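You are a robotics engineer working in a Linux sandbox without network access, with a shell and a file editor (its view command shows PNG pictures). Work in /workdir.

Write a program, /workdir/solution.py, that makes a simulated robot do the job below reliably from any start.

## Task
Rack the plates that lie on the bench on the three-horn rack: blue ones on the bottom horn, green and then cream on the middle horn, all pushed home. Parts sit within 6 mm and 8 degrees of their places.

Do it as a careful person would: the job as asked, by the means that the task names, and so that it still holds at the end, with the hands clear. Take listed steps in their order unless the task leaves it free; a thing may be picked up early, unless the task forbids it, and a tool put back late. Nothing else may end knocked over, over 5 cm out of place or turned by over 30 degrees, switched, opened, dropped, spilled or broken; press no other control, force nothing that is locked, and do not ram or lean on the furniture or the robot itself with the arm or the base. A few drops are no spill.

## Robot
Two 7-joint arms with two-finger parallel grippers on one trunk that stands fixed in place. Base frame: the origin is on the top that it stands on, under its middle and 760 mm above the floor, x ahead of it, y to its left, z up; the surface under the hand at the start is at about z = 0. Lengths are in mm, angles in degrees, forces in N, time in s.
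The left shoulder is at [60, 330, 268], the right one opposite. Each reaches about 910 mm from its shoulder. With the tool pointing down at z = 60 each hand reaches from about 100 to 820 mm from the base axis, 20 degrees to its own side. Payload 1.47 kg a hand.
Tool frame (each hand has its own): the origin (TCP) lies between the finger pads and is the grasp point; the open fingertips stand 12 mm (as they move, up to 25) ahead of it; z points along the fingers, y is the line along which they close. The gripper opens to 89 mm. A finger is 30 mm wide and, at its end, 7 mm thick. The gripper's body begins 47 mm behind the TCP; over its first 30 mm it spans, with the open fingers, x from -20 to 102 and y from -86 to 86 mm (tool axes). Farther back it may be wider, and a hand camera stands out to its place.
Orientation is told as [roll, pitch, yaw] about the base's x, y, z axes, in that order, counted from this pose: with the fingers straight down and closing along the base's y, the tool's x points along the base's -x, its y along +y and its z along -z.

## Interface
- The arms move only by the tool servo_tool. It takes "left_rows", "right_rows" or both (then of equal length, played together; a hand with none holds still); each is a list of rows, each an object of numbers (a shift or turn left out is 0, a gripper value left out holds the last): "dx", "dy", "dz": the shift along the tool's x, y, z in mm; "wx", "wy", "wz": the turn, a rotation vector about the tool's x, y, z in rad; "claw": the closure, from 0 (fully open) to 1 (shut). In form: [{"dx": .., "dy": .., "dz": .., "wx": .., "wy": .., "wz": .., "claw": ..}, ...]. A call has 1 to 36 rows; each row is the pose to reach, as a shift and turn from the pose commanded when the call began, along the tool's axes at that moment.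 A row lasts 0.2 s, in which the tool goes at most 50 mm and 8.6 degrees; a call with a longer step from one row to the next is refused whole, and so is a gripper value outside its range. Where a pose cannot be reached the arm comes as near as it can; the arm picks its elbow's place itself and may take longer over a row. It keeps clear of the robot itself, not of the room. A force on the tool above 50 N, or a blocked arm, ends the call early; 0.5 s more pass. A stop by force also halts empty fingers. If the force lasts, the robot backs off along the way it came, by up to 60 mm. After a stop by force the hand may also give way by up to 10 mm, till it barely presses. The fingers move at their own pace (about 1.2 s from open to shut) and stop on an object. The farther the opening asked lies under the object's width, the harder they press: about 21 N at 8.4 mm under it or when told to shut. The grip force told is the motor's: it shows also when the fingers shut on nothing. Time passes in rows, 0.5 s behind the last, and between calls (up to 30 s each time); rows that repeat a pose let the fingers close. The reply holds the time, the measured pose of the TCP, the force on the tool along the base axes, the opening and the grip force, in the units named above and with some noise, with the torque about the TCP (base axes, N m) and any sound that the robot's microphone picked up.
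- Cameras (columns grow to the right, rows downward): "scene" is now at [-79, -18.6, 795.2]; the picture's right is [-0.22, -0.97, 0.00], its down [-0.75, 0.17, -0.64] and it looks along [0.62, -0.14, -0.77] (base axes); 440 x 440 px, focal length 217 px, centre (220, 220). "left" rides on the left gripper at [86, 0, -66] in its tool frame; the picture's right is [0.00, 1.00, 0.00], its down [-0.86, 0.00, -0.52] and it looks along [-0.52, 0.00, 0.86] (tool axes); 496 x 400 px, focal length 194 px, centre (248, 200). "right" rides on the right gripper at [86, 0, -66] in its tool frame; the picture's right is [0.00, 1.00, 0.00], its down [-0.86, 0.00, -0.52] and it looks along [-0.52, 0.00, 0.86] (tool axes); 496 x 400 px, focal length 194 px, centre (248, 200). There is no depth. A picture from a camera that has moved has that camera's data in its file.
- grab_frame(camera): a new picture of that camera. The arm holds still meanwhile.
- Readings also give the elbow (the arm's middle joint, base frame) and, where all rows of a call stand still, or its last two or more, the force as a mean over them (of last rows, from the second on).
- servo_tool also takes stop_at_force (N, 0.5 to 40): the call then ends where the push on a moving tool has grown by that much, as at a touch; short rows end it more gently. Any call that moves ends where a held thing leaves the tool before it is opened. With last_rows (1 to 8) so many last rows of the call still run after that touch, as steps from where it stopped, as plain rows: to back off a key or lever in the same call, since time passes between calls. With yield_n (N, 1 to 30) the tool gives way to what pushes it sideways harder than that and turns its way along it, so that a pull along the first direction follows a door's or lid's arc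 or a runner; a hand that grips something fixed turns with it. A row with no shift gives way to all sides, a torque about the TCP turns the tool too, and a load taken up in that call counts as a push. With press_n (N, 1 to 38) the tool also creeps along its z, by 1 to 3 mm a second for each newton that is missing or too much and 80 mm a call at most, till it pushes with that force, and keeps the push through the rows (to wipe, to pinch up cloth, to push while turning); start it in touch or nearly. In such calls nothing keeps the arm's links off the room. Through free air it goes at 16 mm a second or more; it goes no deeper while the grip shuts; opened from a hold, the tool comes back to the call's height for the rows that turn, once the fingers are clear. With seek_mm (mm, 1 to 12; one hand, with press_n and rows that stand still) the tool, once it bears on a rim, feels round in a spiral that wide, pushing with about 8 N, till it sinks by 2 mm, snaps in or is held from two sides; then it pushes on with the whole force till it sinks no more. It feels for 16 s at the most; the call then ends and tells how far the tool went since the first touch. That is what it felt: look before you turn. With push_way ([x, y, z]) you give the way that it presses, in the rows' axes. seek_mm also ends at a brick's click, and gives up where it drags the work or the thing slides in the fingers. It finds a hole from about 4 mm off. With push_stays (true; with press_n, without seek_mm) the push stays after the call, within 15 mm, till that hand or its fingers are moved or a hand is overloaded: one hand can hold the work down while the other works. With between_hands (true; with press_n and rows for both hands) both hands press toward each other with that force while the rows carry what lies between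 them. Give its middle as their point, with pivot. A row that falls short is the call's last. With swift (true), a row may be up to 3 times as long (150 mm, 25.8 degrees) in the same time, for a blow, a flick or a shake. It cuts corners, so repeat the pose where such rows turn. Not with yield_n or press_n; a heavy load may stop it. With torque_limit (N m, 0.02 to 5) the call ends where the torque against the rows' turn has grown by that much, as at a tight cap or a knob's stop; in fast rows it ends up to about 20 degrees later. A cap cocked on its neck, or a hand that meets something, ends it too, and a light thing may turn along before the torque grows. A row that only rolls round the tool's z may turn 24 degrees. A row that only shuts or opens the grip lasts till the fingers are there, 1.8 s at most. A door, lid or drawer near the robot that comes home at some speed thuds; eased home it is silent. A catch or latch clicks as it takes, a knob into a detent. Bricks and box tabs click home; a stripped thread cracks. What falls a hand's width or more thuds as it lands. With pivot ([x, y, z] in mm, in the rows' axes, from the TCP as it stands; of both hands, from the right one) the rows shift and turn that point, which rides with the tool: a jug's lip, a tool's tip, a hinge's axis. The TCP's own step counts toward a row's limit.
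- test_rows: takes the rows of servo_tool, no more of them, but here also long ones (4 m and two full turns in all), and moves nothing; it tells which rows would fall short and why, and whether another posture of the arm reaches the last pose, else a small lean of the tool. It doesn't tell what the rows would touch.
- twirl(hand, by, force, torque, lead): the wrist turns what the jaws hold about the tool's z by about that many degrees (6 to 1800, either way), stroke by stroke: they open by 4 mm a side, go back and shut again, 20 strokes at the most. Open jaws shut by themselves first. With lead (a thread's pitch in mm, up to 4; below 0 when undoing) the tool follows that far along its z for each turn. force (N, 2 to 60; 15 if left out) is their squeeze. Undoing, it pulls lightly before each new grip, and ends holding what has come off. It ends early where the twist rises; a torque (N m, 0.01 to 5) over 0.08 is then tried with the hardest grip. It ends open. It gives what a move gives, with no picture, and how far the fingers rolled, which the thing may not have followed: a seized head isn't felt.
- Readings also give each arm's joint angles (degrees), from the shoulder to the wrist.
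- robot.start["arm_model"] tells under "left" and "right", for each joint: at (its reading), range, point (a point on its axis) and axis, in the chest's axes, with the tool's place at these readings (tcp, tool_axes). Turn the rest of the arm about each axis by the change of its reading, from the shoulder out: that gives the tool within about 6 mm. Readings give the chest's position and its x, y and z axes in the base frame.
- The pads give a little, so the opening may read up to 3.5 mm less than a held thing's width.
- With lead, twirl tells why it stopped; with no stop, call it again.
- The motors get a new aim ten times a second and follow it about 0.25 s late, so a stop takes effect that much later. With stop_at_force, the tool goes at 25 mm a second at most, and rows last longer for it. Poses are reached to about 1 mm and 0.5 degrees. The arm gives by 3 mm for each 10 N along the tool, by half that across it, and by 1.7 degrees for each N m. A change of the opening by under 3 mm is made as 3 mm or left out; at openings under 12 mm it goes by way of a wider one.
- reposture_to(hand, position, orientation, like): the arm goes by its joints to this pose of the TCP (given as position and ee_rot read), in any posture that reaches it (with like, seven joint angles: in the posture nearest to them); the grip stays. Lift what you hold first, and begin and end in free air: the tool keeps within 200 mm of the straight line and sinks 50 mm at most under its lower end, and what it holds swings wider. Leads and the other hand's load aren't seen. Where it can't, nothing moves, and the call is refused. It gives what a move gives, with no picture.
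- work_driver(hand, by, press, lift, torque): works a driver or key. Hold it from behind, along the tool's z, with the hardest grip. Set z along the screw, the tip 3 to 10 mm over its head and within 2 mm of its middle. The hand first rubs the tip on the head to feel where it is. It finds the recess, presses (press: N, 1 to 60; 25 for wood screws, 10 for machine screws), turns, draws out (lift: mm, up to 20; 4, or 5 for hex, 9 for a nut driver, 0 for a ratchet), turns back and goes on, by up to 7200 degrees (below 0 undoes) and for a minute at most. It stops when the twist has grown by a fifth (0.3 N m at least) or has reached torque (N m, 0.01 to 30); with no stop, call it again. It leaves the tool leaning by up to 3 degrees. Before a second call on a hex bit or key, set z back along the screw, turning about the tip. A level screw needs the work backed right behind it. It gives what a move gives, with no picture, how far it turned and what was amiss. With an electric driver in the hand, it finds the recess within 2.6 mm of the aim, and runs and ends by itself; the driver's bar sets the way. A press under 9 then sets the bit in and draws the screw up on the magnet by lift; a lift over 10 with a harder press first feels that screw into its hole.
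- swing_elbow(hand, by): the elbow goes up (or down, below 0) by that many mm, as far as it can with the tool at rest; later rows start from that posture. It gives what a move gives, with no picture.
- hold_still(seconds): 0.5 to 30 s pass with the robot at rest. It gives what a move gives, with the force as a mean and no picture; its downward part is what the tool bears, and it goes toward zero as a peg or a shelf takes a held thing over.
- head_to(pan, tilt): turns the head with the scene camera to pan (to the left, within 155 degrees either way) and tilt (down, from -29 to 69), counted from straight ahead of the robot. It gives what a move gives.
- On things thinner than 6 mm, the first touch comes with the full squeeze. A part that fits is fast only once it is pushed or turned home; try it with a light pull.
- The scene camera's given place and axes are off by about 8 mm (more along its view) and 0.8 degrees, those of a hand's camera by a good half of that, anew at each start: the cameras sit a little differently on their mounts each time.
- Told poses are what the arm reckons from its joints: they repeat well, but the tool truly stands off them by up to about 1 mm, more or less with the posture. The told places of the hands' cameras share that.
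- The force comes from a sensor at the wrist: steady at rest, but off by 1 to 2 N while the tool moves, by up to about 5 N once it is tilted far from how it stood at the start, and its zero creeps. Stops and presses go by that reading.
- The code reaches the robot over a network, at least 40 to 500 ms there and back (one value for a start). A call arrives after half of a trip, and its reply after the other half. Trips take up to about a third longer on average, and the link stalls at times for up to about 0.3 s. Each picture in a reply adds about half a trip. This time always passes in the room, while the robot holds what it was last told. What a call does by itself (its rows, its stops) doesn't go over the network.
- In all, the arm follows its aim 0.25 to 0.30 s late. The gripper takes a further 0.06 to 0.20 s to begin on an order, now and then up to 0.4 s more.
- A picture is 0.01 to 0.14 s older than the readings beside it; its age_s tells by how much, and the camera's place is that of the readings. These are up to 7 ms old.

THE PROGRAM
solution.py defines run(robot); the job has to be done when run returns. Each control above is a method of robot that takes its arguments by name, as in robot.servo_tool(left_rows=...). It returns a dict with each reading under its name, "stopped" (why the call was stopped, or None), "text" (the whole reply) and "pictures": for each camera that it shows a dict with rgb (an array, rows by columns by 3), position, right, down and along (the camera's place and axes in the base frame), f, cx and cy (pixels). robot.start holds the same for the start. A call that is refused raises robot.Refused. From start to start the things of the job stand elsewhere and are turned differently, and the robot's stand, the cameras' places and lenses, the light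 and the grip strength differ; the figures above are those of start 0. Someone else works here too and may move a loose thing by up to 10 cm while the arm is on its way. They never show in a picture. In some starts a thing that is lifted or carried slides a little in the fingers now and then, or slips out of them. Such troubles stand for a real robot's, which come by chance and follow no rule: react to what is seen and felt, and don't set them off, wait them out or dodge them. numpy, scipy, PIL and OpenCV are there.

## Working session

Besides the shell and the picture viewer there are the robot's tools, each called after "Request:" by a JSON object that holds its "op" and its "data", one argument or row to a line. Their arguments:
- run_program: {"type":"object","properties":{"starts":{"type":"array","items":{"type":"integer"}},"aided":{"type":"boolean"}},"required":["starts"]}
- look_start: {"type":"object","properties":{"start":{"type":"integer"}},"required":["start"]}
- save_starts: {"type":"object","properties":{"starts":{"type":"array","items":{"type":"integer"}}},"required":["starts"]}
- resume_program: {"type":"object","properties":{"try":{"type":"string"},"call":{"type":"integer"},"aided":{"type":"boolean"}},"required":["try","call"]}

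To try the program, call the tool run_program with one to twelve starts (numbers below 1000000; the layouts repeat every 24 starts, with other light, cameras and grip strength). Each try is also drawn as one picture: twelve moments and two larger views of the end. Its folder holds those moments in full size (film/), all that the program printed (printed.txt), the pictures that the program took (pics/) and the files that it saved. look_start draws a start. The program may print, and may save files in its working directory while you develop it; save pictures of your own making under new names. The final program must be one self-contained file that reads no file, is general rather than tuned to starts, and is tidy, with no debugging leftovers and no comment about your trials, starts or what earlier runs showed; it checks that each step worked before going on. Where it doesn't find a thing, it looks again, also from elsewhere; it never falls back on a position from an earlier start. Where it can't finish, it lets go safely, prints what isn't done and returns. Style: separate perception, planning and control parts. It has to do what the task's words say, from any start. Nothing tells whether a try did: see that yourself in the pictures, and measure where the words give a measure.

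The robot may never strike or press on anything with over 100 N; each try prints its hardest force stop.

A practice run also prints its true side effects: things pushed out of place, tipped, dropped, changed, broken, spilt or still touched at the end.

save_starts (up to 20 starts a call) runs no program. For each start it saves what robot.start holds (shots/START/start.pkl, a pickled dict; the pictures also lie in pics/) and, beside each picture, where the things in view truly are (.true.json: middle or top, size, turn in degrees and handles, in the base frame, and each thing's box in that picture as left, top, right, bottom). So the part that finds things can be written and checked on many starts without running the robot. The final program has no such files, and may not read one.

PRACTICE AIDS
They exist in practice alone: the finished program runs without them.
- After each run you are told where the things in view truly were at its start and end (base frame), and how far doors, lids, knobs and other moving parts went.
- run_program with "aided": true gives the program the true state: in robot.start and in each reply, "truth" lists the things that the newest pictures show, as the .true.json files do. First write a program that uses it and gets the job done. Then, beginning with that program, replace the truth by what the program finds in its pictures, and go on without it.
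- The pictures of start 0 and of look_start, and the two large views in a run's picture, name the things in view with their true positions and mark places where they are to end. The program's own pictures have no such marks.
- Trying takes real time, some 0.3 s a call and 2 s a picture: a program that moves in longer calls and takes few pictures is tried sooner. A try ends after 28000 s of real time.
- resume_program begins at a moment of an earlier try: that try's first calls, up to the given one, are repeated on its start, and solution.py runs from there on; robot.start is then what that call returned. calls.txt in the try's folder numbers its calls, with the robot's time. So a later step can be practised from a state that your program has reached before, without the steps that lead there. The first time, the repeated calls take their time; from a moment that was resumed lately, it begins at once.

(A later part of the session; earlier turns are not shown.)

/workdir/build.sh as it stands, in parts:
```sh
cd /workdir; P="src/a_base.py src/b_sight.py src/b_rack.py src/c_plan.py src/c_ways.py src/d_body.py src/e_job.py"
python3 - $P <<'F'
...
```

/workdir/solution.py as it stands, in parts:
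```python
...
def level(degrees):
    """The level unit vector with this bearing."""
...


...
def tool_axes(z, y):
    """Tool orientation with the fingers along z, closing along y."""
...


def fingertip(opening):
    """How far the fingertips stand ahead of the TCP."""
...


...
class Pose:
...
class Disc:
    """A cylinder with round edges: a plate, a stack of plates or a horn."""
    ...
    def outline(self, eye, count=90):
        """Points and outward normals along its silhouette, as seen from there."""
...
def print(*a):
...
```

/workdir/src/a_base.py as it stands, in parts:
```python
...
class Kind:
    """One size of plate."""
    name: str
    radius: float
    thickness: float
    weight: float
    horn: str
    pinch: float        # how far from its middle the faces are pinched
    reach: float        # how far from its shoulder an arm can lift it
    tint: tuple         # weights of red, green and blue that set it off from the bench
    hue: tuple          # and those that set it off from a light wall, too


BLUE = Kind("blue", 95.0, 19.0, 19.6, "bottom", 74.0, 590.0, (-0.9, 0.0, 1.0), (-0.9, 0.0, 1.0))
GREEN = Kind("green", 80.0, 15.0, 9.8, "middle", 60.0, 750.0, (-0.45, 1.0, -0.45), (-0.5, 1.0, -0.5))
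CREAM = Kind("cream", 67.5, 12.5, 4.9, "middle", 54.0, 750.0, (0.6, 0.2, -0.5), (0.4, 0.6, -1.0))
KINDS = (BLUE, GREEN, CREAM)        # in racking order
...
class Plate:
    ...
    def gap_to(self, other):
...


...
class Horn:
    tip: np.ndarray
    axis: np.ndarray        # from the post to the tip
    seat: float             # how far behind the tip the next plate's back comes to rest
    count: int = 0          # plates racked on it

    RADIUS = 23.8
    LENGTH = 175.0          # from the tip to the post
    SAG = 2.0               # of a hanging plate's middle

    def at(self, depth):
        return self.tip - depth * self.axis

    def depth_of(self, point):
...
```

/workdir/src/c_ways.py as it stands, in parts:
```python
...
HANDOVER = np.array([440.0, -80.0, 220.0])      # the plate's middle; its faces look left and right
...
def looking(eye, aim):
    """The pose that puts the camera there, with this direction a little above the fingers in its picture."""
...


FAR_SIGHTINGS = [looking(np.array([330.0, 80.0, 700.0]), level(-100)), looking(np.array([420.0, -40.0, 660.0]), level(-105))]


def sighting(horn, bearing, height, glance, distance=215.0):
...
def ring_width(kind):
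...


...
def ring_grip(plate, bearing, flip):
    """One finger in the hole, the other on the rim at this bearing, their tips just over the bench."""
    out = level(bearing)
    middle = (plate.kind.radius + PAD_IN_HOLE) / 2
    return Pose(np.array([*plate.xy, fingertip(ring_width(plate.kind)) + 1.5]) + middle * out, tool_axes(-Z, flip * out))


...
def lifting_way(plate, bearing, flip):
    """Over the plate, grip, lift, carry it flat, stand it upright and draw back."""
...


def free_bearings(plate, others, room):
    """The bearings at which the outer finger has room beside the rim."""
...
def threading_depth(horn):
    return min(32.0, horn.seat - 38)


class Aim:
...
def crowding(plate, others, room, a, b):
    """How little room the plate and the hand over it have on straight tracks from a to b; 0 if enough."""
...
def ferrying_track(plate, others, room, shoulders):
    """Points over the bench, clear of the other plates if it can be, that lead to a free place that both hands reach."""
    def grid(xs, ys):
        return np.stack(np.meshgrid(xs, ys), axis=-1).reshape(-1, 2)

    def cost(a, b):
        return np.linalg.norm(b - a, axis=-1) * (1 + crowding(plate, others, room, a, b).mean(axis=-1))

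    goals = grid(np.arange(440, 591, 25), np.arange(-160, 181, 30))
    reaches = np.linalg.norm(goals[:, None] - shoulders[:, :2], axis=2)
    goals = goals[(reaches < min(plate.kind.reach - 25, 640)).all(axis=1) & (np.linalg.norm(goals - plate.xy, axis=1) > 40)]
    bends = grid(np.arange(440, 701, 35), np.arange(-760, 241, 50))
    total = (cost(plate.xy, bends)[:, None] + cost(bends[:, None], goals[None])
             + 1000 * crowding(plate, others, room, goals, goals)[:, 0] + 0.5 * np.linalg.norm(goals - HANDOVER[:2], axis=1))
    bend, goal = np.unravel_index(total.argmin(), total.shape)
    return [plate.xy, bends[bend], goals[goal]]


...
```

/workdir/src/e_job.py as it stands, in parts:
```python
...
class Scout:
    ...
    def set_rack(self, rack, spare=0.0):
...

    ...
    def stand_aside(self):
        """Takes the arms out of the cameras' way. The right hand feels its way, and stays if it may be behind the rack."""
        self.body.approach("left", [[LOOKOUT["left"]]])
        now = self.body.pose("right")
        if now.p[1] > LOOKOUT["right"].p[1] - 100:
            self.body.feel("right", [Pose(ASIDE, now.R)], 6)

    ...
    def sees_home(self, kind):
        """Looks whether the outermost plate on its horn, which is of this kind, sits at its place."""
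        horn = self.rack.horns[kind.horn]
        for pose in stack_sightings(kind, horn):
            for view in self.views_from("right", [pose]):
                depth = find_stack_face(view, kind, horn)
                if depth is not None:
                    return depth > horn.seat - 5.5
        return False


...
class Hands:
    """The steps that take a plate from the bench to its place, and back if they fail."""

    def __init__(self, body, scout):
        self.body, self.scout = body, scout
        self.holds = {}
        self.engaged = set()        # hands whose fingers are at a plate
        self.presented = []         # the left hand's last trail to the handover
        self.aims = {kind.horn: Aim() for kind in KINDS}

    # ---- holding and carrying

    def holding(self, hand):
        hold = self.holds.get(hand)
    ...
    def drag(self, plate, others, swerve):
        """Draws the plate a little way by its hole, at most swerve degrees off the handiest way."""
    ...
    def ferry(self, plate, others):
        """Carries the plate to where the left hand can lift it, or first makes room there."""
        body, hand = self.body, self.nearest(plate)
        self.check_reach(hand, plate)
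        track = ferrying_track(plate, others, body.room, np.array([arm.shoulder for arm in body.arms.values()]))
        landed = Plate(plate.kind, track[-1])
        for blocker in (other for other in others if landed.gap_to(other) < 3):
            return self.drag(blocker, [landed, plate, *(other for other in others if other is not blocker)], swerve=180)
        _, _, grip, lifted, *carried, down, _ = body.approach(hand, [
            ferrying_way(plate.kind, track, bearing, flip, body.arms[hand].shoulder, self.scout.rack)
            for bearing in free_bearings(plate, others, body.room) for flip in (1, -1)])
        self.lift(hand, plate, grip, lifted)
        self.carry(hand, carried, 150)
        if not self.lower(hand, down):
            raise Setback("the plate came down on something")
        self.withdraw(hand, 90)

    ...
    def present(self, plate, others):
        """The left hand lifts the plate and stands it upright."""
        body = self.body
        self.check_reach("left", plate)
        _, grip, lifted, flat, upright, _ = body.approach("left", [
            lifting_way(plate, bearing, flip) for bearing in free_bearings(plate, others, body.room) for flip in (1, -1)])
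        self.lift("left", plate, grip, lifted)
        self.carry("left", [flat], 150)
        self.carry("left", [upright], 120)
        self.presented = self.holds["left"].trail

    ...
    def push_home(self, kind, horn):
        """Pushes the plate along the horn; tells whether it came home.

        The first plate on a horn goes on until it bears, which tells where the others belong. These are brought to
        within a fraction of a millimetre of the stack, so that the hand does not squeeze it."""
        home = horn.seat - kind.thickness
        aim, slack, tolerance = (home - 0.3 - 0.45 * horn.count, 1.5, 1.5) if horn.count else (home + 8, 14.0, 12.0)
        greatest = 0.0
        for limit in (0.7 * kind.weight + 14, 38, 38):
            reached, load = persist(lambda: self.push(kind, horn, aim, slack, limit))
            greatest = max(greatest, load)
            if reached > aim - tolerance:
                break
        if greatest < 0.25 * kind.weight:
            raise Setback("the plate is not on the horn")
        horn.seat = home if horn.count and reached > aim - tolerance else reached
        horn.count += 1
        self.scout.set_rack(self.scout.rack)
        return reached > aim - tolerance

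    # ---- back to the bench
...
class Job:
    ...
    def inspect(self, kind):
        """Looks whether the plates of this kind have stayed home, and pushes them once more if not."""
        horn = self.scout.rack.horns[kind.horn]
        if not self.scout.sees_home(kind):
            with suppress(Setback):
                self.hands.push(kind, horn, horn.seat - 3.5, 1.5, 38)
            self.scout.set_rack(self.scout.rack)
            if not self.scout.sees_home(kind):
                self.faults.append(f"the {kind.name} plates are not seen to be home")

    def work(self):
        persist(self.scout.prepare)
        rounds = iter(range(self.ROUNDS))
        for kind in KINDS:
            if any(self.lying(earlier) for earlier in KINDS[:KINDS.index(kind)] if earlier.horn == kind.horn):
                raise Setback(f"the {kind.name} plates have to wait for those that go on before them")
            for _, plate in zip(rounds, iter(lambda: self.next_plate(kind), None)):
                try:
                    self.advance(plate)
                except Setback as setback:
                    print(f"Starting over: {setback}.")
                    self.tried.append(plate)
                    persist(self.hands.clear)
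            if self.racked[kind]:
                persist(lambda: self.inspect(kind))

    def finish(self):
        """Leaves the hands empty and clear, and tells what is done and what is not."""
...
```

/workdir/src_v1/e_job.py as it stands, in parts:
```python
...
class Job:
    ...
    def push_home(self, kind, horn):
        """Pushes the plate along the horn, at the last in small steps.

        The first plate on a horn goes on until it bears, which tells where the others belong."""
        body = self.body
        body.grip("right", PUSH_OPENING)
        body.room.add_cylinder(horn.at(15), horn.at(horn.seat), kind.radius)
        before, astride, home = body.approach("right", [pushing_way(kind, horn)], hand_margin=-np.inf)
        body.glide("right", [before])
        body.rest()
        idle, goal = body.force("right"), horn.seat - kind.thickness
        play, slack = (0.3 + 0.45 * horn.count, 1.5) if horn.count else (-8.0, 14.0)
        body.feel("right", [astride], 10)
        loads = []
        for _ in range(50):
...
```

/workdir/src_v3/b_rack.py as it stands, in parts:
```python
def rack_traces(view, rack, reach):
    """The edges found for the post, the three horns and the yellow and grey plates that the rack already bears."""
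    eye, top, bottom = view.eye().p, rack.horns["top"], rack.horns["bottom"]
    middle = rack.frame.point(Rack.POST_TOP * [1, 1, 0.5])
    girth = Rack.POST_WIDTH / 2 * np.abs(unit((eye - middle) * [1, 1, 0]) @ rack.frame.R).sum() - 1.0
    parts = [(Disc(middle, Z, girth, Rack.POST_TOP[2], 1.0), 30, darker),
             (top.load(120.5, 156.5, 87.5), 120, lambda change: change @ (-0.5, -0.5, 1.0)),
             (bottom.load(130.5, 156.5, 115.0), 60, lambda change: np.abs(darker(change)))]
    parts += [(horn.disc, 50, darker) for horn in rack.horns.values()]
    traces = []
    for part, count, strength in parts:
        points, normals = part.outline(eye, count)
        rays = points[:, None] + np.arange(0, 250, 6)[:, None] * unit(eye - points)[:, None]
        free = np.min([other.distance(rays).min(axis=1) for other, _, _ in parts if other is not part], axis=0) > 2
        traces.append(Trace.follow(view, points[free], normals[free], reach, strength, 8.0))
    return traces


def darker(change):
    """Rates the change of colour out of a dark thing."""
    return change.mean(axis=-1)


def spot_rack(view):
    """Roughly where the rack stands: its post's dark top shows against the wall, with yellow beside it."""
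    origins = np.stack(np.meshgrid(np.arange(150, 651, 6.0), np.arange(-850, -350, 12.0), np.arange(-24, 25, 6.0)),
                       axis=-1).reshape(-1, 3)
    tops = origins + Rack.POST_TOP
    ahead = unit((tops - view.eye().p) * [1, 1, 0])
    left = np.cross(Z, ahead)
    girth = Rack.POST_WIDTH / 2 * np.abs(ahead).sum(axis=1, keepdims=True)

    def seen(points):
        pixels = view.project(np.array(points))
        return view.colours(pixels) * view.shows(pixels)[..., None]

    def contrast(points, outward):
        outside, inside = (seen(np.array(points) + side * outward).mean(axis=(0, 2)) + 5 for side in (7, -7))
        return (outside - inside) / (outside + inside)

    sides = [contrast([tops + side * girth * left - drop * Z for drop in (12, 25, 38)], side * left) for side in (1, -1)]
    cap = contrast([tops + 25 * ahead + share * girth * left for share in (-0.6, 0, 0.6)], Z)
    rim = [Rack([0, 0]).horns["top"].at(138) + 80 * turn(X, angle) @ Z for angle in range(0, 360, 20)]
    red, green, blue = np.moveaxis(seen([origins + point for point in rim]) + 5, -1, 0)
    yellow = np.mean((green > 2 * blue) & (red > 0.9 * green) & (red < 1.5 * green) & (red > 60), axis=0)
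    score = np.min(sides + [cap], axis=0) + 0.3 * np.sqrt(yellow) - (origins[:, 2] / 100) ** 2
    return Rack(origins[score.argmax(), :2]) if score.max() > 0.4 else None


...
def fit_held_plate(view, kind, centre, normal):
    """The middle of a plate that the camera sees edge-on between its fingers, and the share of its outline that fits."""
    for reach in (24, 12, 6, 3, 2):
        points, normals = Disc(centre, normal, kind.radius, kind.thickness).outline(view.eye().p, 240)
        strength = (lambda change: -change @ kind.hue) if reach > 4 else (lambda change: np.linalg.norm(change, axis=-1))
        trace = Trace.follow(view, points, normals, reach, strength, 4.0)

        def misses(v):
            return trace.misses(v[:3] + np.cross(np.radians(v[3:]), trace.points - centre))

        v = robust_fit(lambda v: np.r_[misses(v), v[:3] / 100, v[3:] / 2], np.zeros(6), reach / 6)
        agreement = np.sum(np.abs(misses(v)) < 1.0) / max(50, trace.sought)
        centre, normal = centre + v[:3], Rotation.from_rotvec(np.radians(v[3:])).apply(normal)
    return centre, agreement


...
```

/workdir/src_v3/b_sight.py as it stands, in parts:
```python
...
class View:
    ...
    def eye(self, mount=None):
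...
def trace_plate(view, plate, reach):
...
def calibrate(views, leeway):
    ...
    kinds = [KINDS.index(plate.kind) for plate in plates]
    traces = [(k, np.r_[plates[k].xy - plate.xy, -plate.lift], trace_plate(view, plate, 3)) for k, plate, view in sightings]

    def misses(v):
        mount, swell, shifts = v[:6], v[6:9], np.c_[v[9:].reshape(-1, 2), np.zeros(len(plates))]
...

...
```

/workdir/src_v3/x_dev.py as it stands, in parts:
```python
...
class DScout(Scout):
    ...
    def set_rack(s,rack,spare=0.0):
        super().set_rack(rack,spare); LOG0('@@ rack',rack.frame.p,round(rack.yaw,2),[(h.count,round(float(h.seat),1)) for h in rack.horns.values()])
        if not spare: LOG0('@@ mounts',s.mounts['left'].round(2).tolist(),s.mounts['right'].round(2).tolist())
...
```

```bash
cd /workdir && python3 ana.py 038 039 040 041 042 043| grep -E "faces|==" | cut -c1-150 | paste - - ; python3 ana.py 043_start1006 043_start1013 | cut -c1-330
```

```text
== runs/038_start1000	  faces ['blue -0.3', 'green -1.2', 'cream -3.0']
== runs/038_start1001	  faces []
== runs/038_start1002	  faces ['blue -0.1', 'green -0.4', 'cream -3.0']
== runs/038_start1008	  faces []
== runs/039_start1010	  faces []
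== runs/039_start1012	  faces []
== runs/039_start1026	  faces []
== runs/039_start1028	  faces []
== runs/039_start1035	  faces []
== runs/039_start1038	  faces []
== runs/039_start14	  faces []
== runs/039_start21	  faces []
== runs/040_start1012	  faces []
== runs/040_start1023	  faces []
== runs/040_start16	  faces []
== runs/040_start20	  faces []
== runs/041_start1001	  faces ['blue -0.3', 'green -0.9', 'cream -3.6']
== runs/041_start1005	  faces ['blue -0.2', 'green -0.4', 'cream -2.4']
== runs/041_start1008	  faces ['blue -0.2']
== runs/041_start1011	  faces ['blue -0.2', 'green -0.3', 'cream -3.0']
== runs/042_start1002	  faces ['blue 1.3', 'green -0.2', 'cream -2.6']
== runs/042_start1006	  faces ['blue None', 'blue None', 'blue None', 'blue None', 'green -0.2', 'cream -2.8']
== runs/042_start1008	  faces ['blue -0.3', 'green -1.1', 'cream -3.6']
== runs/042_start1018	  faces ['blue 0.7', 'green -0.8', 'cream -2.8']
== runs/043_start1006	  faces ['blue -8.0', 'blue -8.1', 'green -0.3', 'cream -3.2']
== runs/043_start1007	  faces ['blue -0.2', 'green -1.7', 'cream -3.5']
== runs/043_start1013	  faces ['blue -7.2', 'blue -9.4', 'green -0.5', 'cream -2.1']
== runs/043_start1006
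  rack ['[ 382.3 -604.7    0. ] 0.54 ', '[ 377.  -599.7    0. ] -0.36 ', '[ 379.  -599.3    0. ] 0.56 ']
  held 21 mean [ 0.2  0.1 -0.1] max [0.9 2.6 2. ]
  hover 23 max [2.  2.4 0. ]
  push ['b 121.0>113.3/22.9', 'b 93.5>40.1/30.', 'b 93.5>41.4/41.8', 'b 93.5>43.3/42.', 'b 39.8>41.2/0.', 'g 151.0>143.5/16.1', 'g 127.7>128.5/8.7', 'g 112.3>112.3/7.3', 'g 96.8>97.3/8.', 'c 83.9>84.5/5.', 'c 70.9>71./4.7', 'c 58.0>58.6/4.2', 'c 45.0>45.8/4.9']
     #118 servo21 r t182.3 p[319.5,-581.8,173.2] e[40.3,-11.0,169.7] F[-0.1,0.2,-0.4] T[-0.06,0.02,0.06] g61.9/0.0 q[-7,-16,-15,149,-54,62,18] {'stop_at_force': 23.72} STOP row 20 (right hand): the force on the tool changed by as muc
   @@ FAULT ('horn', 'blue') 2
   Starting over: the right hand does not hold the plate.
     #266 servo18 r t473.1 p[359.6,-579.8,174.8] e[45.8,-9.6,168.0] F[0.6,0.3,-0.7] T[-0.1,0.1,-0.01] g61.9/0.1 q[-6,-8,-11,142,-55,64,25] {'stop_at_force': 23.72} STOP row 12 (right hand): the force on the tool changed by as much as
     #280 servo17 r t495.6 p[357.1,-581.8,172.4] e[46.1,-8.9,168.1] F[0.2,0.0,-0.5] T[-0.06,0.05,0.01] g61.9/0.1 q[-7,-8,-11,143,-56,64,26] {'stop_at_force': 23.72} STOP row 11 (right hand): the force on the tool changed by as much a
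     #297 servo17 r t522.8 p[355.5,-581.8,172.6] e[45.4,-8.6,168.0] F[0.4,0.2,-0.5] T[-0.07,0.07,0.0] g61.9/0.0 q[-3,-9,-15,144,-56,64,26] {'stop_at_force': 23.72} STOP row 12 (right hand): the force on the tool changed by as much as
     #591 servo18 r t1067.8 p[355.2,-578.0,406.3] e[58.6,-7.2,164.5] F[0.6,0.1,-1.3] T[-0.17,0.1,-0.01] g61.9/0.1 q[-46,-25,30,126,-47,82,3] {'stop_at_force': 16.86} STOP row 11 (right hand): the force on the tool changed by as much 
     #699 servo16 r t1242.7 p[363.8,-578.3,407.4] e[58.8,-7.1,164.2] F[0.4,0.4,-1.4] T[-0.19,0.1,0.02] g62.3/0.2 q[-44,-23,30,124,-48,84,4] {'stop_at_force': 13.43} STOP row 9 (right hand): the force on the tool changed by as much as
   @@ FAULT ('horn', 'cream') 2
        ! ['heard: thud']
   Starting over: the right hand does not hold the plate.
   Racked 2 blue, 4 green, 4 cream.
   Not done: a blue plate is on its horn but not home.
   Not done: the blue plates are not seen to be home.
   Not done: 1 of the blue plates not racked.
  aims +++++++++++
  faces ['blue -8.0', 'blue -8.1', 'green -0.3', 'cream -3.2']
== runs/043_start1013
  rack ['[ 321.5 -608.9    0. ] -0.22 ', '[ 325.9 -602.2    0. ] -0.68 ', '[ 326.7 -599.7    0. ] 0.26 ']
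  held 19 mean [ 0.1  0.1 -2.8] max [0.5 1.6 8.2]
  hover 18 max [3.6 3.3 0. ]
  push ['b 121.0>112.2/22.6', 'b 92.4>30.3/27.8', 'b 92.4>38.1/40.', 'b 92.4>41.5/39.6', 'b 38.0>38.2/0.', 'g 151.0>142.2/20.4', 'g 126.5>126.7/8.', 'g 111.0>111.7/8.9', 'g 95.6>96.5/8.2', 'c 82.6>83.7/4.8', 'c 69.7>70.2/5.1', 'c 56.7>57.8/4.8']
     #116 servo21 r t184.5 p[304.2,-580.5,173.4] e[45.8,-9.8,167.4] F[0.2,0.8,-0.1] T[-0.1,0.03,0.01] g61.9/0.0 q[-16,-17,-4,152,-56,63,24] {'stop_at_force': 23.72} STOP row 12 (right hand): the force on the tool changed by as much a
   @@ FAULT ('horn', 'blue') 2
   Starting over: the right hand does not hold the plate.
     #278 servo17 r t501.9 p[316.0,-580.1,174.2] e[47.5,-8.9,167.7] F[0.6,0.8,-0.2] T[-0.14,0.07,-0.04] g61.9/0.2 q[-12,-16,-6,151,-58,64,27] {'stop_at_force': 23.72} STOP row 10 (right hand): the force on the tool changed by as much
     #291 servo17 r t523.4 p[309.0,-581.0,173.2] e[46.5,-8.9,167.7] F[0.5,1.1,-0.2] T[-0.16,0.07,-0.03] g61.9/0.1 q[-13,-17,-7,152,-58,63,26] {'stop_at_force': 23.72} STOP row 10 (right hand): the force on the tool changed by as much
     #308 servo17 r t551.5 p[304.7,-581.9,172.2] e[45.8,-8.9,167.5] F[2.6,0.3,-1.1] T[-0.18,0.05,-0.01] g61.9/0.1 q[-10,-18,-10,152,-58,64,26] {'stop_at_force': 23.72} STOP row 12 (right hand): the force on the tool changed by as muc
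     #417 servo27 r t737.8 p[303.1,-578.7,406.9] e[58.7,-7.2,164.4] F[0.8,1.5,-0.3] T[-0.19,0.08,-0.04] g61.9/0.1 q[-42,-35,24,135,-46,80,-1] {'stop_at_force': 16.86} STOP row 11 (right hand): the force on the tool changed by as much
     #518 servo24 r t918.9 p[310.8,-577.8,407.3] e[58.7,-7.0,164.4] F[0.8,1.0,-0.4] T[-0.16,0.09,-0.07] g61.9/0.1 q[-37,-33,21,133,-48,82,1] {'stop_at_force': 16.86} STOP row 9 (right hand): the force on the tool changed by as much a
     #629 servo21 r t1124.1 p[248.1,-577.0,405.4] e[58.8,-7.0,164.7] F[1.0,1.2,-0.2] T[-0.15,0.09,-0.08] g61.9/0.1 q[-39,-47,18,143,-46,79,-6] {'stop_at_force': 16.86} STOP row 21 (right hand): the force on the tool changed by as muc
   @@ FAULT ('horn', 'cream') 2
        ! ['heard: thud']
   Starting over: the right hand does not hold the plate.
   Racked 2 blue, 4 green, 3 cream.
   Not done: a blue plate is on its horn but not home.
   Not done: the blue plates are not seen to be home.
   Not done: 1 of the blue plates not racked.
   Not done: 1 of the cream plates not racked.
  aims ++++++++++
  faces ['blue -7.2', 'blue -9.4', 'green -0.5', 'cream -2.1']
```

```bash
cd /workdir && rm -rf src_v4 && cp -r src src_v4 && python3 - <<'E'
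import re
def sub(f,a,b):
    s=open(f).read(); assert s.count(a)==1,(f,a,s.count(a)); open(f,'w').write(s.replace(a,b))
sub('src/a_base.py','''    horn: str
    pinch: float ''','''    horn: str
    play: float         # left behind it on the horn, so that the hand does not squeeze the stack
    pinch: float ''')
sub('src/a_base.py','"bottom", 74.0','"bottom", 1.1, 74.0')
sub('src/a_base.py','"middle", 60.0','"middle", 1.1, 60.0')
sub('src/a_base.py','"middle", 54.0','"middle", 0.3, 54.0')
sub('src/a_base.py','''    seat: float             # how far behind the tip the next plate's back comes to rest
    count: int = 0          # plates racked on it
''','''    seat: float             # how far behind the tip the next plate's back comes to rest
    bare: bool = True       # no plate has been racked on it yet
''')
sub('src/c_ways.py','horn.seat - 38','horn.seat - 36')
sub('src/e_job.py','''        The first plate on a horn goes on until it bears, which tells where the others belong. These are brought to
        within a fraction of a millimetre of the stack, so that the hand does not squeeze it."""
        home = horn.seat - kind.thickness
        aim, slack, tolerance = (home - 0.3 - 0.45 * horn.count, 1.5, 1.5) if horn.count else (home + 8, 14.0, 12.0)
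''','''        The first plate on a horn goes on until it bears, which tells where the others belong."""
        home = horn.seat - kind.thickness - kind.play
        aim, slack, tolerance = (home + 9, 14.0, 12.0) if horn.bare else (home, 1.5, 1.5)
''')
sub('src/e_job.py','''        horn.seat = home if horn.count and reached > aim - tolerance else reached
        horn.count += 1
        self.scout.set_rack(self.scout.rack)
        return reached > aim - tolerance
''','''        arrived = reached > aim - tolerance
        horn.seat = home if arrived and not horn.bare else reached - self.PAD_GIVE
        horn.bare = False
        self.scout.set_rack(self.scout.rack)
        return arrived
''')
sub('src/e_job.py','''    """The steps that take a plate from the bench to its place, and back if they fail."""

''','''    """The steps that take a plate from the bench to its place, and back if they fail."""

    PAD_GIVE = 0.3          # of the fingertips on a plate that bears

''')
sub('src/e_job.py','return depth > horn.seat - 5.5','return depth > horn.seat - 2.5')
sub('src/e_job.py','horn.seat - 3.5, 1.5, 38','horn.seat, 1.5, 38')
sub('src/e_job.py','''        for blocker in (other for other in others if landed.gap_to(other) < 3):
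            return self.drag(blocker, [landed, plate, *(other for other in others if other is not blocker)], swerve=180)
''','''        blocker = next((other for other in others if landed.gap_to(other) < 3), None)
        if blocker:
            self.drag(blocker, [landed, plate, *(other for other in others if other is not blocker)], swerve=180)
            return
''')
sub('src/x_dev.py','(h.count,round','(h.bare,round')
E
sh build.sh; awk 'length>120{print FILENAME": "FNR": "length}' src/[a-e]_*.py
python3 - <<'E'
import ast,re,collections
s=open('/workdir/solution.py').read(); t=ast.parse(s)
words=collections.Counter(re.findall(r'[A-Za-z_]\w*',re.sub(r'#.*','',re.sub(r'"""(.|\n)*?"""','',s))))
print([w for w,c in words.items() if c==1])
E
```

```text
src/b_rack.py: 41: 121
src/b_rack.py: 82: 121
src/b_rack.py: 85: 121
src/b_sight.py: 149: 124
src/c_ways.py: 37: 125
src/c_ways.py: 74: 121
src/c_ways.py: 185: 121
src/c_ways.py: 194: 124
src/c_ways.py: 197: 125
src/e_job.py: 48: 123
src/e_job.py: 293: 122
['contextlib', 'dataclasses', 'numpy', 'ndimage', 'optimize', 'spatial', 'transform', 'diag', 'magnitude', 'endpoint', 'arccos', 'eq', 'Exception', 'reversed', 'Trying', 'again', 'cx', 'cy', 'float32', 'mode', 'classmethod', 'cauchy', 'f_scale', 'log', 'indexing', 'ij', 'percentile', 'median', 'mgrid', 'filter2D', 'borderType', 'BORDER_CONSTANT', 'few', 'soft_l1', 'apply', 'arm_model', 'staticmethod', 'atleast_2d', 'nab', 'nb', 'nmab', 'mb', 'nma', 'solve', 'unique', 'round', 'return_index', 'svd', 'compute_uv', 'argsort', 'allclose', 'exp', 'unwrap', 'period', 'random', 'default_rng', 'from_euler', '_ee_rot', '_position', '_joint', '_finger_gap', '_contact_force', '_grip_force', 'grab_frame', 'pictures', 'head_to', 'hold_still', 'servo_tool', 'refused', 'wx', 'wy', 'wz',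 'claw', 'ran', 'into', 'stop_at_force', 'as_euler', 'reposture_to', 'orientation', 'blocks', 'has', 'filter', 'cannot', 'look', 'thought', 'stand', 'between', 'fingers', 'set', 'del', 'met', 'come', 'discard', 'lie', 'came', 'or', 'default', 'its', 'but', 'have', 'wait', 'those', 'that', 'them', 'Starting', 'Racked', 'nNot', 'done', 'run']
```

```bash
cd /workdir && python3 - <<'E'
def sub(f,a,b):
    s=open(f).read(); assert s.count(a)==1,(f,a,s.count(a)); open(f,'w').write(s.replace(a,b))
sub('src/b_rack.py','''    sides = [contrast([tops + side * girth * left - drop * Z for drop in (12, 25, 38)], side * left) for side in (1, -1)]
''','''    sides = [contrast([tops + side * girth * left - drop * Z for drop in (12, 25, 38)], side * left)
             for side in (1, -1)]
''')
sub('src/b_rack.py','"""The middle of a plate that the camera sees edge-on between its fingers, and the share of its outline that fits."""','"""The middle of a plate that shows edge-on between the fingers, and the share of its outline that fits."""')
sub('src/b_rack.py','''    for reach in (24, 12, 6, 3, 2):
        points, normals = Disc(centre, normal, kind.radius, kind.thickness).outline(view.eye().p, 240)
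        strength = (lambda change: -change @ kind.hue) if reach > 4 else (lambda change: np.linalg.norm(change, axis=-1))
        trace''','''    def strength(change):
        return -change @ kind.hue if reach > 4 else np.linalg.norm(change, axis=-1)

    for reach in (24, 12, 6, 3, 2):
        points, normals = Disc(centre, normal, kind.radius, kind.thickness).outline(view.eye().p, 240)
        trace''')
sub('src/b_rack.py','''def rack_traces(view, rack, reach):''','''def darker(change):
    """Rates the change of colour out of a dark thing."""
    return change.mean(axis=-1)


def rack_traces(view, rack, reach):''')
sub('src/b_rack.py','''    return traces


def darker(change):
    """Rates the change of colour out of a dark thing."""
    return change.mean(axis=-1)
''','''    return traces
''')
sub('src/b_sight.py','''    traces = [(k, np.r_[plates[k].xy - plate.xy, -plate.lift], trace_plate(view, plate, 3)) for k, plate, view in sightings]
''','''    traces = [(k, np.r_[plates[k].xy - plate.xy, -plate.lift], trace_plate(view, plate, 3))
              for k, plate, view in sightings]
''')
sub('src/c_ways.py','''FAR_SIGHTINGS = [looking(np.array([330.0, 80.0, 700.0]), level(-100)), looking(np.array([420.0, -40.0, 660.0]), level(-105))]
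''','''FAR_SIGHTINGS = [looking(np.array([330.0, 80.0, 700.0]), level(-100)),
                 looking(np.array([420.0, -40.0, 660.0]), level(-105))]
''')
sub('src/c_ways.py','''    return Pose(np.array([*plate.xy, fingertip(ring_width(plate.kind)) + 1.5]) + middle * out, tool_axes(-Z, flip * out))
''','''    height = fingertip(ring_width(plate.kind)) + 1.5
    return Pose(np.array([*plate.xy, height]) + middle * out, tool_axes(-Z, flip * out))
''')
sub('src/c_ways.py','"""Points over the bench, clear of the other plates if it can be, that lead to a free place that both hands reach."""','"""Points over the bench, clear of other plates if it can be, that lead to a free place that both hands reach."""')
sub('src/c_ways.py','''    goals = goals[(reaches < min(plate.kind.reach - 25, 640)).all(axis=1) & (np.linalg.norm(goals - plate.xy, axis=1) > 40)]
    bends = grid(np.arange(440, 701, 35), np.arange(-760, 241, 50))
    total = (cost(plate.xy, bends)[:, None] + cost(bends[:, None], goals[None])
             + 1000 * crowding(plate, others, room, goals, goals)[:, 0] + 0.5 * np.linalg.norm(goals - HANDOVER[:2], axis=1))
''','''    goals = goals[(reaches < min(plate.kind.reach - 25, 640)).all(axis=1)
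                  & (np.linalg.norm(goals - plate.xy, axis=1) > 40)]
    bends = grid(np.arange(440, 701, 35), np.arange(-760, 241, 50))
    total = (cost(plate.xy, bends)[:, None] + cost(bends[:, None], goals[None])
             + 1000 * crowding(plate, others, room, goals, goals)[:, 0]
             + 0.5 * np.linalg.norm(goals - HANDOVER[:2], axis=1))
''')
sub('src/e_job.py','"""Takes the arms out of the cameras\' way. The right hand feels its way, and stays if it may be behind the rack."""','"""Takes the arms out of the cameras\' way. The right hand feels its way, or stays if the rack may be in it."""')
sub('src/e_job.py','''            lifting_way(plate, bearing, flip) for bearing in free_bearings(plate, others, body.room) for flip in (1, -1)])
''','''            lifting_way(plate, bearing, flip)
            for bearing in free_bearings(plate, others, body.room) for flip in (1, -1)])
''')
sub('src/e_job.py','''    except Setback as setback:
        job.faults.append(str(setback))
    job.finish()''','''    except (Setback, robot.Refused, ValueError) as trouble:
        job.faults.append(str(trouble))
    job.finish()''')
E
awk 'length>120{print FILENAME": "FNR": "length}' src/[a-e]_*.py; sh build.sh x_dev; wc -l solution.py
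```

```text
1753 solution.py
```

Request:
{"op": "run_program", "data": {
  "starts": [130,131,132,133,134,135]
}}

```text
start 130: the program ran to its end; ended at 1933 s after 1050 calls; force stops 0; side effects: none; picture: runs/044_start130/film.png
truly, at the start (base frame, mm): two-kilo weight plate middle [506.0, -31.0, 10.0], turned 93.0 degrees; two-kilo weight plate middle [519.0, -489.0, 10.0], turned 99.0 degrees; two-kilo weight plate middle [524.0, -256.0, 10.0], turned 87.0 degrees; one-kilo weight plate middle [509.0, 181.0, 8.0], turned 88.0 degrees; one-kilo weight plate middle [728.0, 208.0, 8.0], turned 112.0 degrees; one-kilo weight plate middle [751.0, -185.0, 8.0], turned 89.0 degrees; one-kilo weight plate middle [733.0, -548.0, 8.0], turned 96.0 degrees; half-kilo weight plate middle [529.0, -696.0, 6.0], turned 95.0 degrees; half-kilo weight plate middle [719.0, -13.0, 6.0], turned 83.0 degrees; half-kilo weight plate middle [717.0, -355.0, 6.0], turned 93.0 degrees; half-kilo weight plate middle [745.0, -736.0, 6.0], turned 83.0 degrees; one-and-a-half-kilo weight plate middle [298.0, -600.0, 601.0], turned 95.0 degrees; one-and-a-half-kilo weight plate middle [280.0, -600.0, 600.0], turned 92.0 degrees
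truly, at the end (base frame, mm): two-kilo weight plate middle [306.0, -600.0, 146.0], turned 87.0 degrees; two-kilo weight plate middle [346.0, -600.0, 148.0], turned 93.0 degrees; two-kilo weight plate middle [327.0, -600.0, 147.0], turned 91.0 degrees; one-kilo weight plate middle [293.0, -600.0, 385.0], turned -75.0 degrees; one-kilo weight plate middle [308.0, -600.0, 386.0], turned 88.0 degrees; one-kilo weight plate middle [323.0, -600.0, 387.0], turned 89.0 degrees; half-kilo weight plate middle [364.0, -600.0, 389.0], turned 91.0 degrees; half-kilo weight plate middle [350.0, -600.0, 388.0], turned 87.0 degrees; half-kilo weight plate middle [379.0, -600.0, 390.0], turned 91.0 degrees; one-and-a-half-kilo weight plate middle [298.0, -600.0, 601.0], turned 95.0 degrees; one-and-a-half-kilo weight plate middle [280.0, -600.0, 600.0], turned 92.0 degrees; five-kilo weight plate middle [283.0, -600.0, 145.0], turned 92.0 degrees
truly, parts that move: check scale tare button slides from 0 (shut) to 2 (open) mm: -0 at the start, -0 to -0 on the way, -0 at the end
Racked 3 blue, 4 green, 4 cream.

start 131: the program ran to its end; ended at 1774 s after 993 calls; force stops 1, the hardest at 137 N; side effects: none; picture: runs/044_start131/film.png
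truly, at the start (base frame, mm): two-kilo weight plate middle [488.0, -35.0, 10.0], turned 90.0 degrees; two-kilo weight plate middle [473.0, -498.0, 10.0], turned 95.0 degrees; two-kilo weight plate middle [466.0, -266.0, 10.0], turned 101.0 degrees; one-kilo weight plate middle [491.0, 177.0, 8.0], turned 86.0 degrees; one-kilo weight plate middle [705.0, 172.0, 8.0], turned 88.0 degrees; one-kilo weight plate middle [707.0, -187.0, 8.0], turned 88.0 degrees; one-kilo weight plate middle [697.0, -554.0, 8.0], turned 94.0 degrees; half-kilo weight plate middle [466.0, -704.0, 6.0], turned 94.0 degrees; half-kilo weight plate middle [678.0, -7.0, 6.0], turned 97.0 degrees; half-kilo weight plate middle [689.0, -362.0, 6.0], turned 93.0 degrees; half-kilo weight plate middle [651.0, -737.0, 6.0], turned 87.0 degrees; five-kilo weight plate middle [233.0, -600.0, 145.0], turned 92.0 degrees
truly, at the end (base frame, mm): two-kilo weight plate middle [256.0, -600.0, 146.0], turned 87.0 degrees; two-kilo weight plate middle [296.0, -600.0, 148.0], turned 93.0 degrees; two-kilo weight plate middle [275.0, -600.0, 147.0], turned 91.0 degrees; one-kilo weight plate middle [273.0, -600.0, 387.0], turned 91.0 degrees; half-kilo weight plate middle [312.0, -600.0, 389.0], turned 90.0 degrees; half-kilo weight plate middle [299.0, -600.0, 388.0], turned 89.0 degrees; half-kilo weight plate middle [325.0, -600.0, 390.0], turned 90.0 degrees; one-and-a-half-kilo weight plate middle [248.0, -600.0, 601.0], turned 95.0 degrees; one-and-a-half-kilo weight plate middle [229.0, -600.0, 600.0], turned 92.0 degrees; five-kilo weight plate middle [233.0, -600.0, 145.0], turned 92.0 degrees
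truly, parts that move: check scale tare button slides from 0 (shut) to 2 (open) mm: -0 at the start, -0 to -0 on the way, -0 at the end
Trying again: the right hand ran into something.
Starting over: the plate is not on the horn.
Racked 3 blue, 4 green, 3 cream.
Not done: a cream plate is on its horn but not home.
Not done: 1 of the cream plates not racked.

start 132: the program ran to its end; ended at 1596 s after 943 calls; force stops 0; side effects: none; picture: runs/044_start132/film.png
truly, at the start (base frame, mm): two-kilo weight plate middle [468.0, -33.0, 10.0], turned 87.0 degrees; two-kilo weight plate middle [460.0, -510.0, 10.0], turned 92.0 degrees; two-kilo weight plate middle [464.0, -262.0, 10.0], turned 101.0 degrees; one-kilo weight plate middle [459.0, 181.0, 8.0], turned 101.0 degrees; one-kilo weight plate middle [665.0, 180.0, 8.0], turned 102.0 degrees; one-kilo weight plate middle [707.0, -180.0, 8.0], turned 88.0 degrees; one-kilo weight plate middle [682.0, -530.0, 8.0], turned 88.0 degrees; half-kilo weight plate middle [482.0, -698.0, 6.0], turned 94.0 degrees; half-kilo weight plate middle [694.0, -7.0, 6.0], turned 96.0 degrees; half-kilo weight plate middle [709.0, -361.0, 6.0], turned 91.0 degrees; half-kilo weight plate middle [658.0, -703.0, 6.0], turned 92.0 degrees; one-and-a-half-kilo weight plate middle [248.0, -600.0, 601.0], turned 95.0 degrees; one-and-a-half-kilo weight plate middle [230.0, -600.0, 600.0], turned 92.0 degrees; five-kilo weight plate middle [234.0, -600.0, 145.0], turned 92.0 degrees
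truly, at the end (base frame, mm): two-kilo weight plate middle [256.0, -600.0, 146.0], turned 84.0 degrees; two-kilo weight plate middle [296.0, -600.0, 148.0], turned 93.0 degrees; two-kilo weight plate middle [276.0, -600.0, 147.0], turned 91.0 degrees; one-kilo weight plate middle [260.0, -600.0, 386.0], turned 89.0 degrees; one-kilo weight plate middle [276.0, -600.0, 387.0], turned 90.0 degrees; half-kilo weight plate middle [316.0, -600.0, 389.0], turned 93.0 degrees; half-kilo weight plate middle [302.0, -600.0, 389.0], turned 89.0 degrees; half-kilo weight plate middle [328.0, -600.0, 390.0], turned 91.0 degrees; one-and-a-half-kilo weight plate middle [248.0, -600.0, 601.0], turned 95.0 degrees; one-and-a-half-kilo weight plate middle [230.0, -600.0, 600.0], turned 92.0 degrees; five-kilo weight plate middle [234.0, -600.0, 145.0], turned 92.0 degrees
truly, parts that move: check scale tare button slides from 0 (shut) to 2 (open) mm: -0 at the start, -0 to -0 on the way, -0 at the end
Racked 3 blue, 4 green, 4 cream.

start 133: the program ran to its end; ended at 1716 s after 1040 calls; force stops 0; side effects: none; picture: runs/044_start133/film.png
truly, at the start (base frame, mm): two-kilo weight plate middle [454.0, -40.0, 10.0], turned 83.0 degrees; two-kilo weight plate middle [442.0, -510.0, 10.0], turned 92.0 degrees; two-kilo weight plate middle [456.0, -273.0, 10.0], turned 95.0 degrees; one-kilo weight plate middle [457.0, 186.0, 8.0], turned 99.0 degrees; one-kilo weight plate middle [691.0, 197.0, 8.0], turned 96.0 degrees; one-kilo weight plate middle [690.0, -182.0, 8.0], turned 91.0 degrees; one-kilo weight plate middle [679.0, -540.0, 8.0], turned 94.0 degrees; half-kilo weight plate middle [495.0, -695.0, 6.0], turned 90.0 degrees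; half-kilo weight plate middle [699.0, 9.0, 6.0], turned 93.0 degrees; half-kilo weight plate middle [675.0, -358.0, 6.0], turned 80.0 degrees; half-kilo weight plate middle [679.0, -739.0, 6.0], turned 105.0 degrees; five-kilo weight plate middle [234.0, -600.0, 145.0], turned 92.0 degrees
truly, at the end (base frame, mm): two-kilo weight plate middle [256.0, -600.0, 146.0], turned 85.0 degrees; two-kilo weight plate middle [295.0, -600.0, 148.0], turned 92.0 degrees; two-kilo weight plate middle [276.0, -600.0, 147.0], turned 89.0 degrees; one-kilo weight plate middle [259.0, -600.0, 386.0], turned 87.0 degrees; one-kilo weight plate middle [275.0, -600.0, 387.0], turned 90.0 degrees; half-kilo weight plate middle [316.0, -600.0, 389.0], turned 92.0 degrees; half-kilo weight plate middle [303.0, -600.0, 389.0], turned 88.0 degrees; half-kilo weight plate middle [328.0, -600.0, 390.0], turned 91.0 degrees; one-and-a-half-kilo weight plate middle [248.0, -600.0, 601.0], turned 95.0 degrees; one-and-a-half-kilo weight plate middle [230.0, -600.0, 600.0], turned 92.0 degrees; five-kilo weight plate middle [233.0, -600.0, 145.0], turned 92.0 degrees
truly, parts that move: check scale tare button slides from 0 (shut) to 2 (open) mm: -0 at the start, -0 to -0 on the way, -0 at the end
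Racked 3 blue, 4 green, 4 cream.

start 134: the program ran to its end; ended at 2055 s after 1097 calls; force stops 0; side effects: none; picture: runs/044_start134/film.png
truly, at the start (base frame, mm): two-kilo weight plate middle [452.0, -37.0, 10.0], turned 94.0 degrees; two-kilo weight plate middle [468.0, -495.0, 10.0], turned 105.0 degrees; two-kilo weight plate middle [476.0, -259.0, 10.0], turned 96.0 degrees; one-kilo weight plate middle [461.0, 202.0, 8.0], turned 83.0 degrees; one-kilo weight plate middle [651.0, 177.0, 8.0], turned 89.0 degrees; one-kilo weight plate middle [690.0, -186.0, 8.0], turned 99.0 degrees; one-kilo weight plate middle [704.0, -551.0, 8.0], turned 87.0 degrees; half-kilo weight plate middle [489.0, -709.0, 6.0], turned 91.0 degrees; half-kilo weight plate middle [672.0, -4.0, 6.0], turned 88.0 degrees; half-kilo weight plate middle [681.0, -374.0, 6.0], turned 86.0 degrees; half-kilo weight plate middle [683.0, -755.0, 6.0], turned 90.0 degrees; one-and-a-half-kilo weight plate middle [248.0, -600.0, 601.0], turned 95.0 degrees; one-and-a-half-kilo weight plate middle [230.0, -600.0, 600.0], turned 92.0 degrees; five-kilo weight plate middle [234.0, -600.0, 145.0], turned 92.0 degrees
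truly, at the end (base frame, mm): two-kilo weight plate middle [256.0, -600.0, 146.0], turned 87.0 degrees; two-kilo weight plate middle [296.0, -600.0, 148.0], turned 94.0 degrees; two-kilo weight plate middle [275.0, -600.0, 147.0], turned 91.0 degrees; one-kilo weight plate middle [260.0, -600.0, 386.0], turned 89.0 degrees; one-kilo weight plate middle [275.0, -600.0, 387.0], turned 91.0 degrees; half-kilo weight plate middle [315.0, -600.0, 389.0], turned 92.0 degrees; half-kilo weight plate middle [302.0, -600.0, 388.0], turned 88.0 degrees; half-kilo weight plate middle [328.0, -600.0, 390.0], turned 90.0 degrees; one-and-a-half-kilo weight plate middle [248.0, -600.0, 601.0], turned 95.0 degrees; one-and-a-half-kilo weight plate middle [230.0, -600.0, 600.0], turned 92.0 degrees; five-kilo weight plate middle [234.0, -600.0, 145.0], turned 92.0 degrees
truly, parts that move: check scale tare button slides from 0 (shut) to 2 (open) mm: -0 at the start, -0 to -0 on the way, -0 at the end
Starting over: the plate came down on something.
Starting over: the plate came down on something.
Trying again: the right hand does not hold the plate.
Racked 3 blue, 4 green, 4 cream.

start 135: the program ran to its end; ended at 1867 s after 990 calls; force stops 0; side effects: none; picture: runs/044_start135/film.png
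truly, at the start (base frame, mm): two-kilo weight plate middle [467.0, -36.0, 10.0], turned 84.0 degrees; two-kilo weight plate middle [458.0, -509.0, 10.0], turned 89.0 degrees; two-kilo weight plate middle [488.0, -256.0, 10.0], turned 91.0 degrees; one-kilo weight plate middle [463.0, 205.0, 8.0], turned 95.0 degrees; one-kilo weight plate middle [658.0, 185.0, 8.0], turned 100.0 degrees; one-kilo weight plate middle [707.0, -195.0, 8.0], turned 89.0 degrees; one-kilo weight plate middle [705.0, -544.0, 8.0], turned 85.0 degrees; half-kilo weight plate middle [502.0, -692.0, 6.0], turned 88.0 degrees; half-kilo weight plate middle [709.0, -25.0, 6.0], turned 93.0 degrees; half-kilo weight plate middle [673.0, -367.0, 6.0], turned 87.0 degrees; half-kilo weight plate middle [669.0, -749.0, 6.0], turned 80.0 degrees; one-and-a-half-kilo weight plate middle [248.0, -600.0, 601.0], turned 95.0 degrees; one-and-a-half-kilo weight plate middle [229.0, -600.0, 600.0], turned 92.0 degrees
truly, at the end (base frame, mm): two-kilo weight plate middle [256.0, -600.0, 146.0], turned 84.0 degrees; two-kilo weight plate middle [295.0, -600.0, 148.0], turned 95.0 degrees; two-kilo weight plate middle [275.0, -600.0, 147.0], turned 90.0 degrees; one-kilo weight plate middle [260.0, -600.0, 386.0], turned 87.0 degrees; one-kilo weight plate middle [276.0, -600.0, 387.0], turned 89.0 degrees; half-kilo weight plate middle [316.0, -600.0, 389.0], turned 92.0 degrees; half-kilo weight plate middle [303.0, -600.0, 388.0], turned 88.0 degrees; half-kilo weight plate middle [328.0, -600.0, 390.0], turned 91.0 degrees; one-and-a-half-kilo weight plate middle [248.0, -600.0, 601.0], turned 95.0 degrees; one-and-a-half-kilo weight plate middle [229.0, -600.0, 600.0], turned 92.0 degrees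; five-kilo weight plate middle [233.0, -600.0, 145.0], turned 92.0 degrees
truly, parts that move: check scale tare button slides from 0 (shut) to 2 (open) mm: -0 at the start, -0 to -0 on the way, -0 at the end
Racked 3 blue, 4 green, 4 cream.
```

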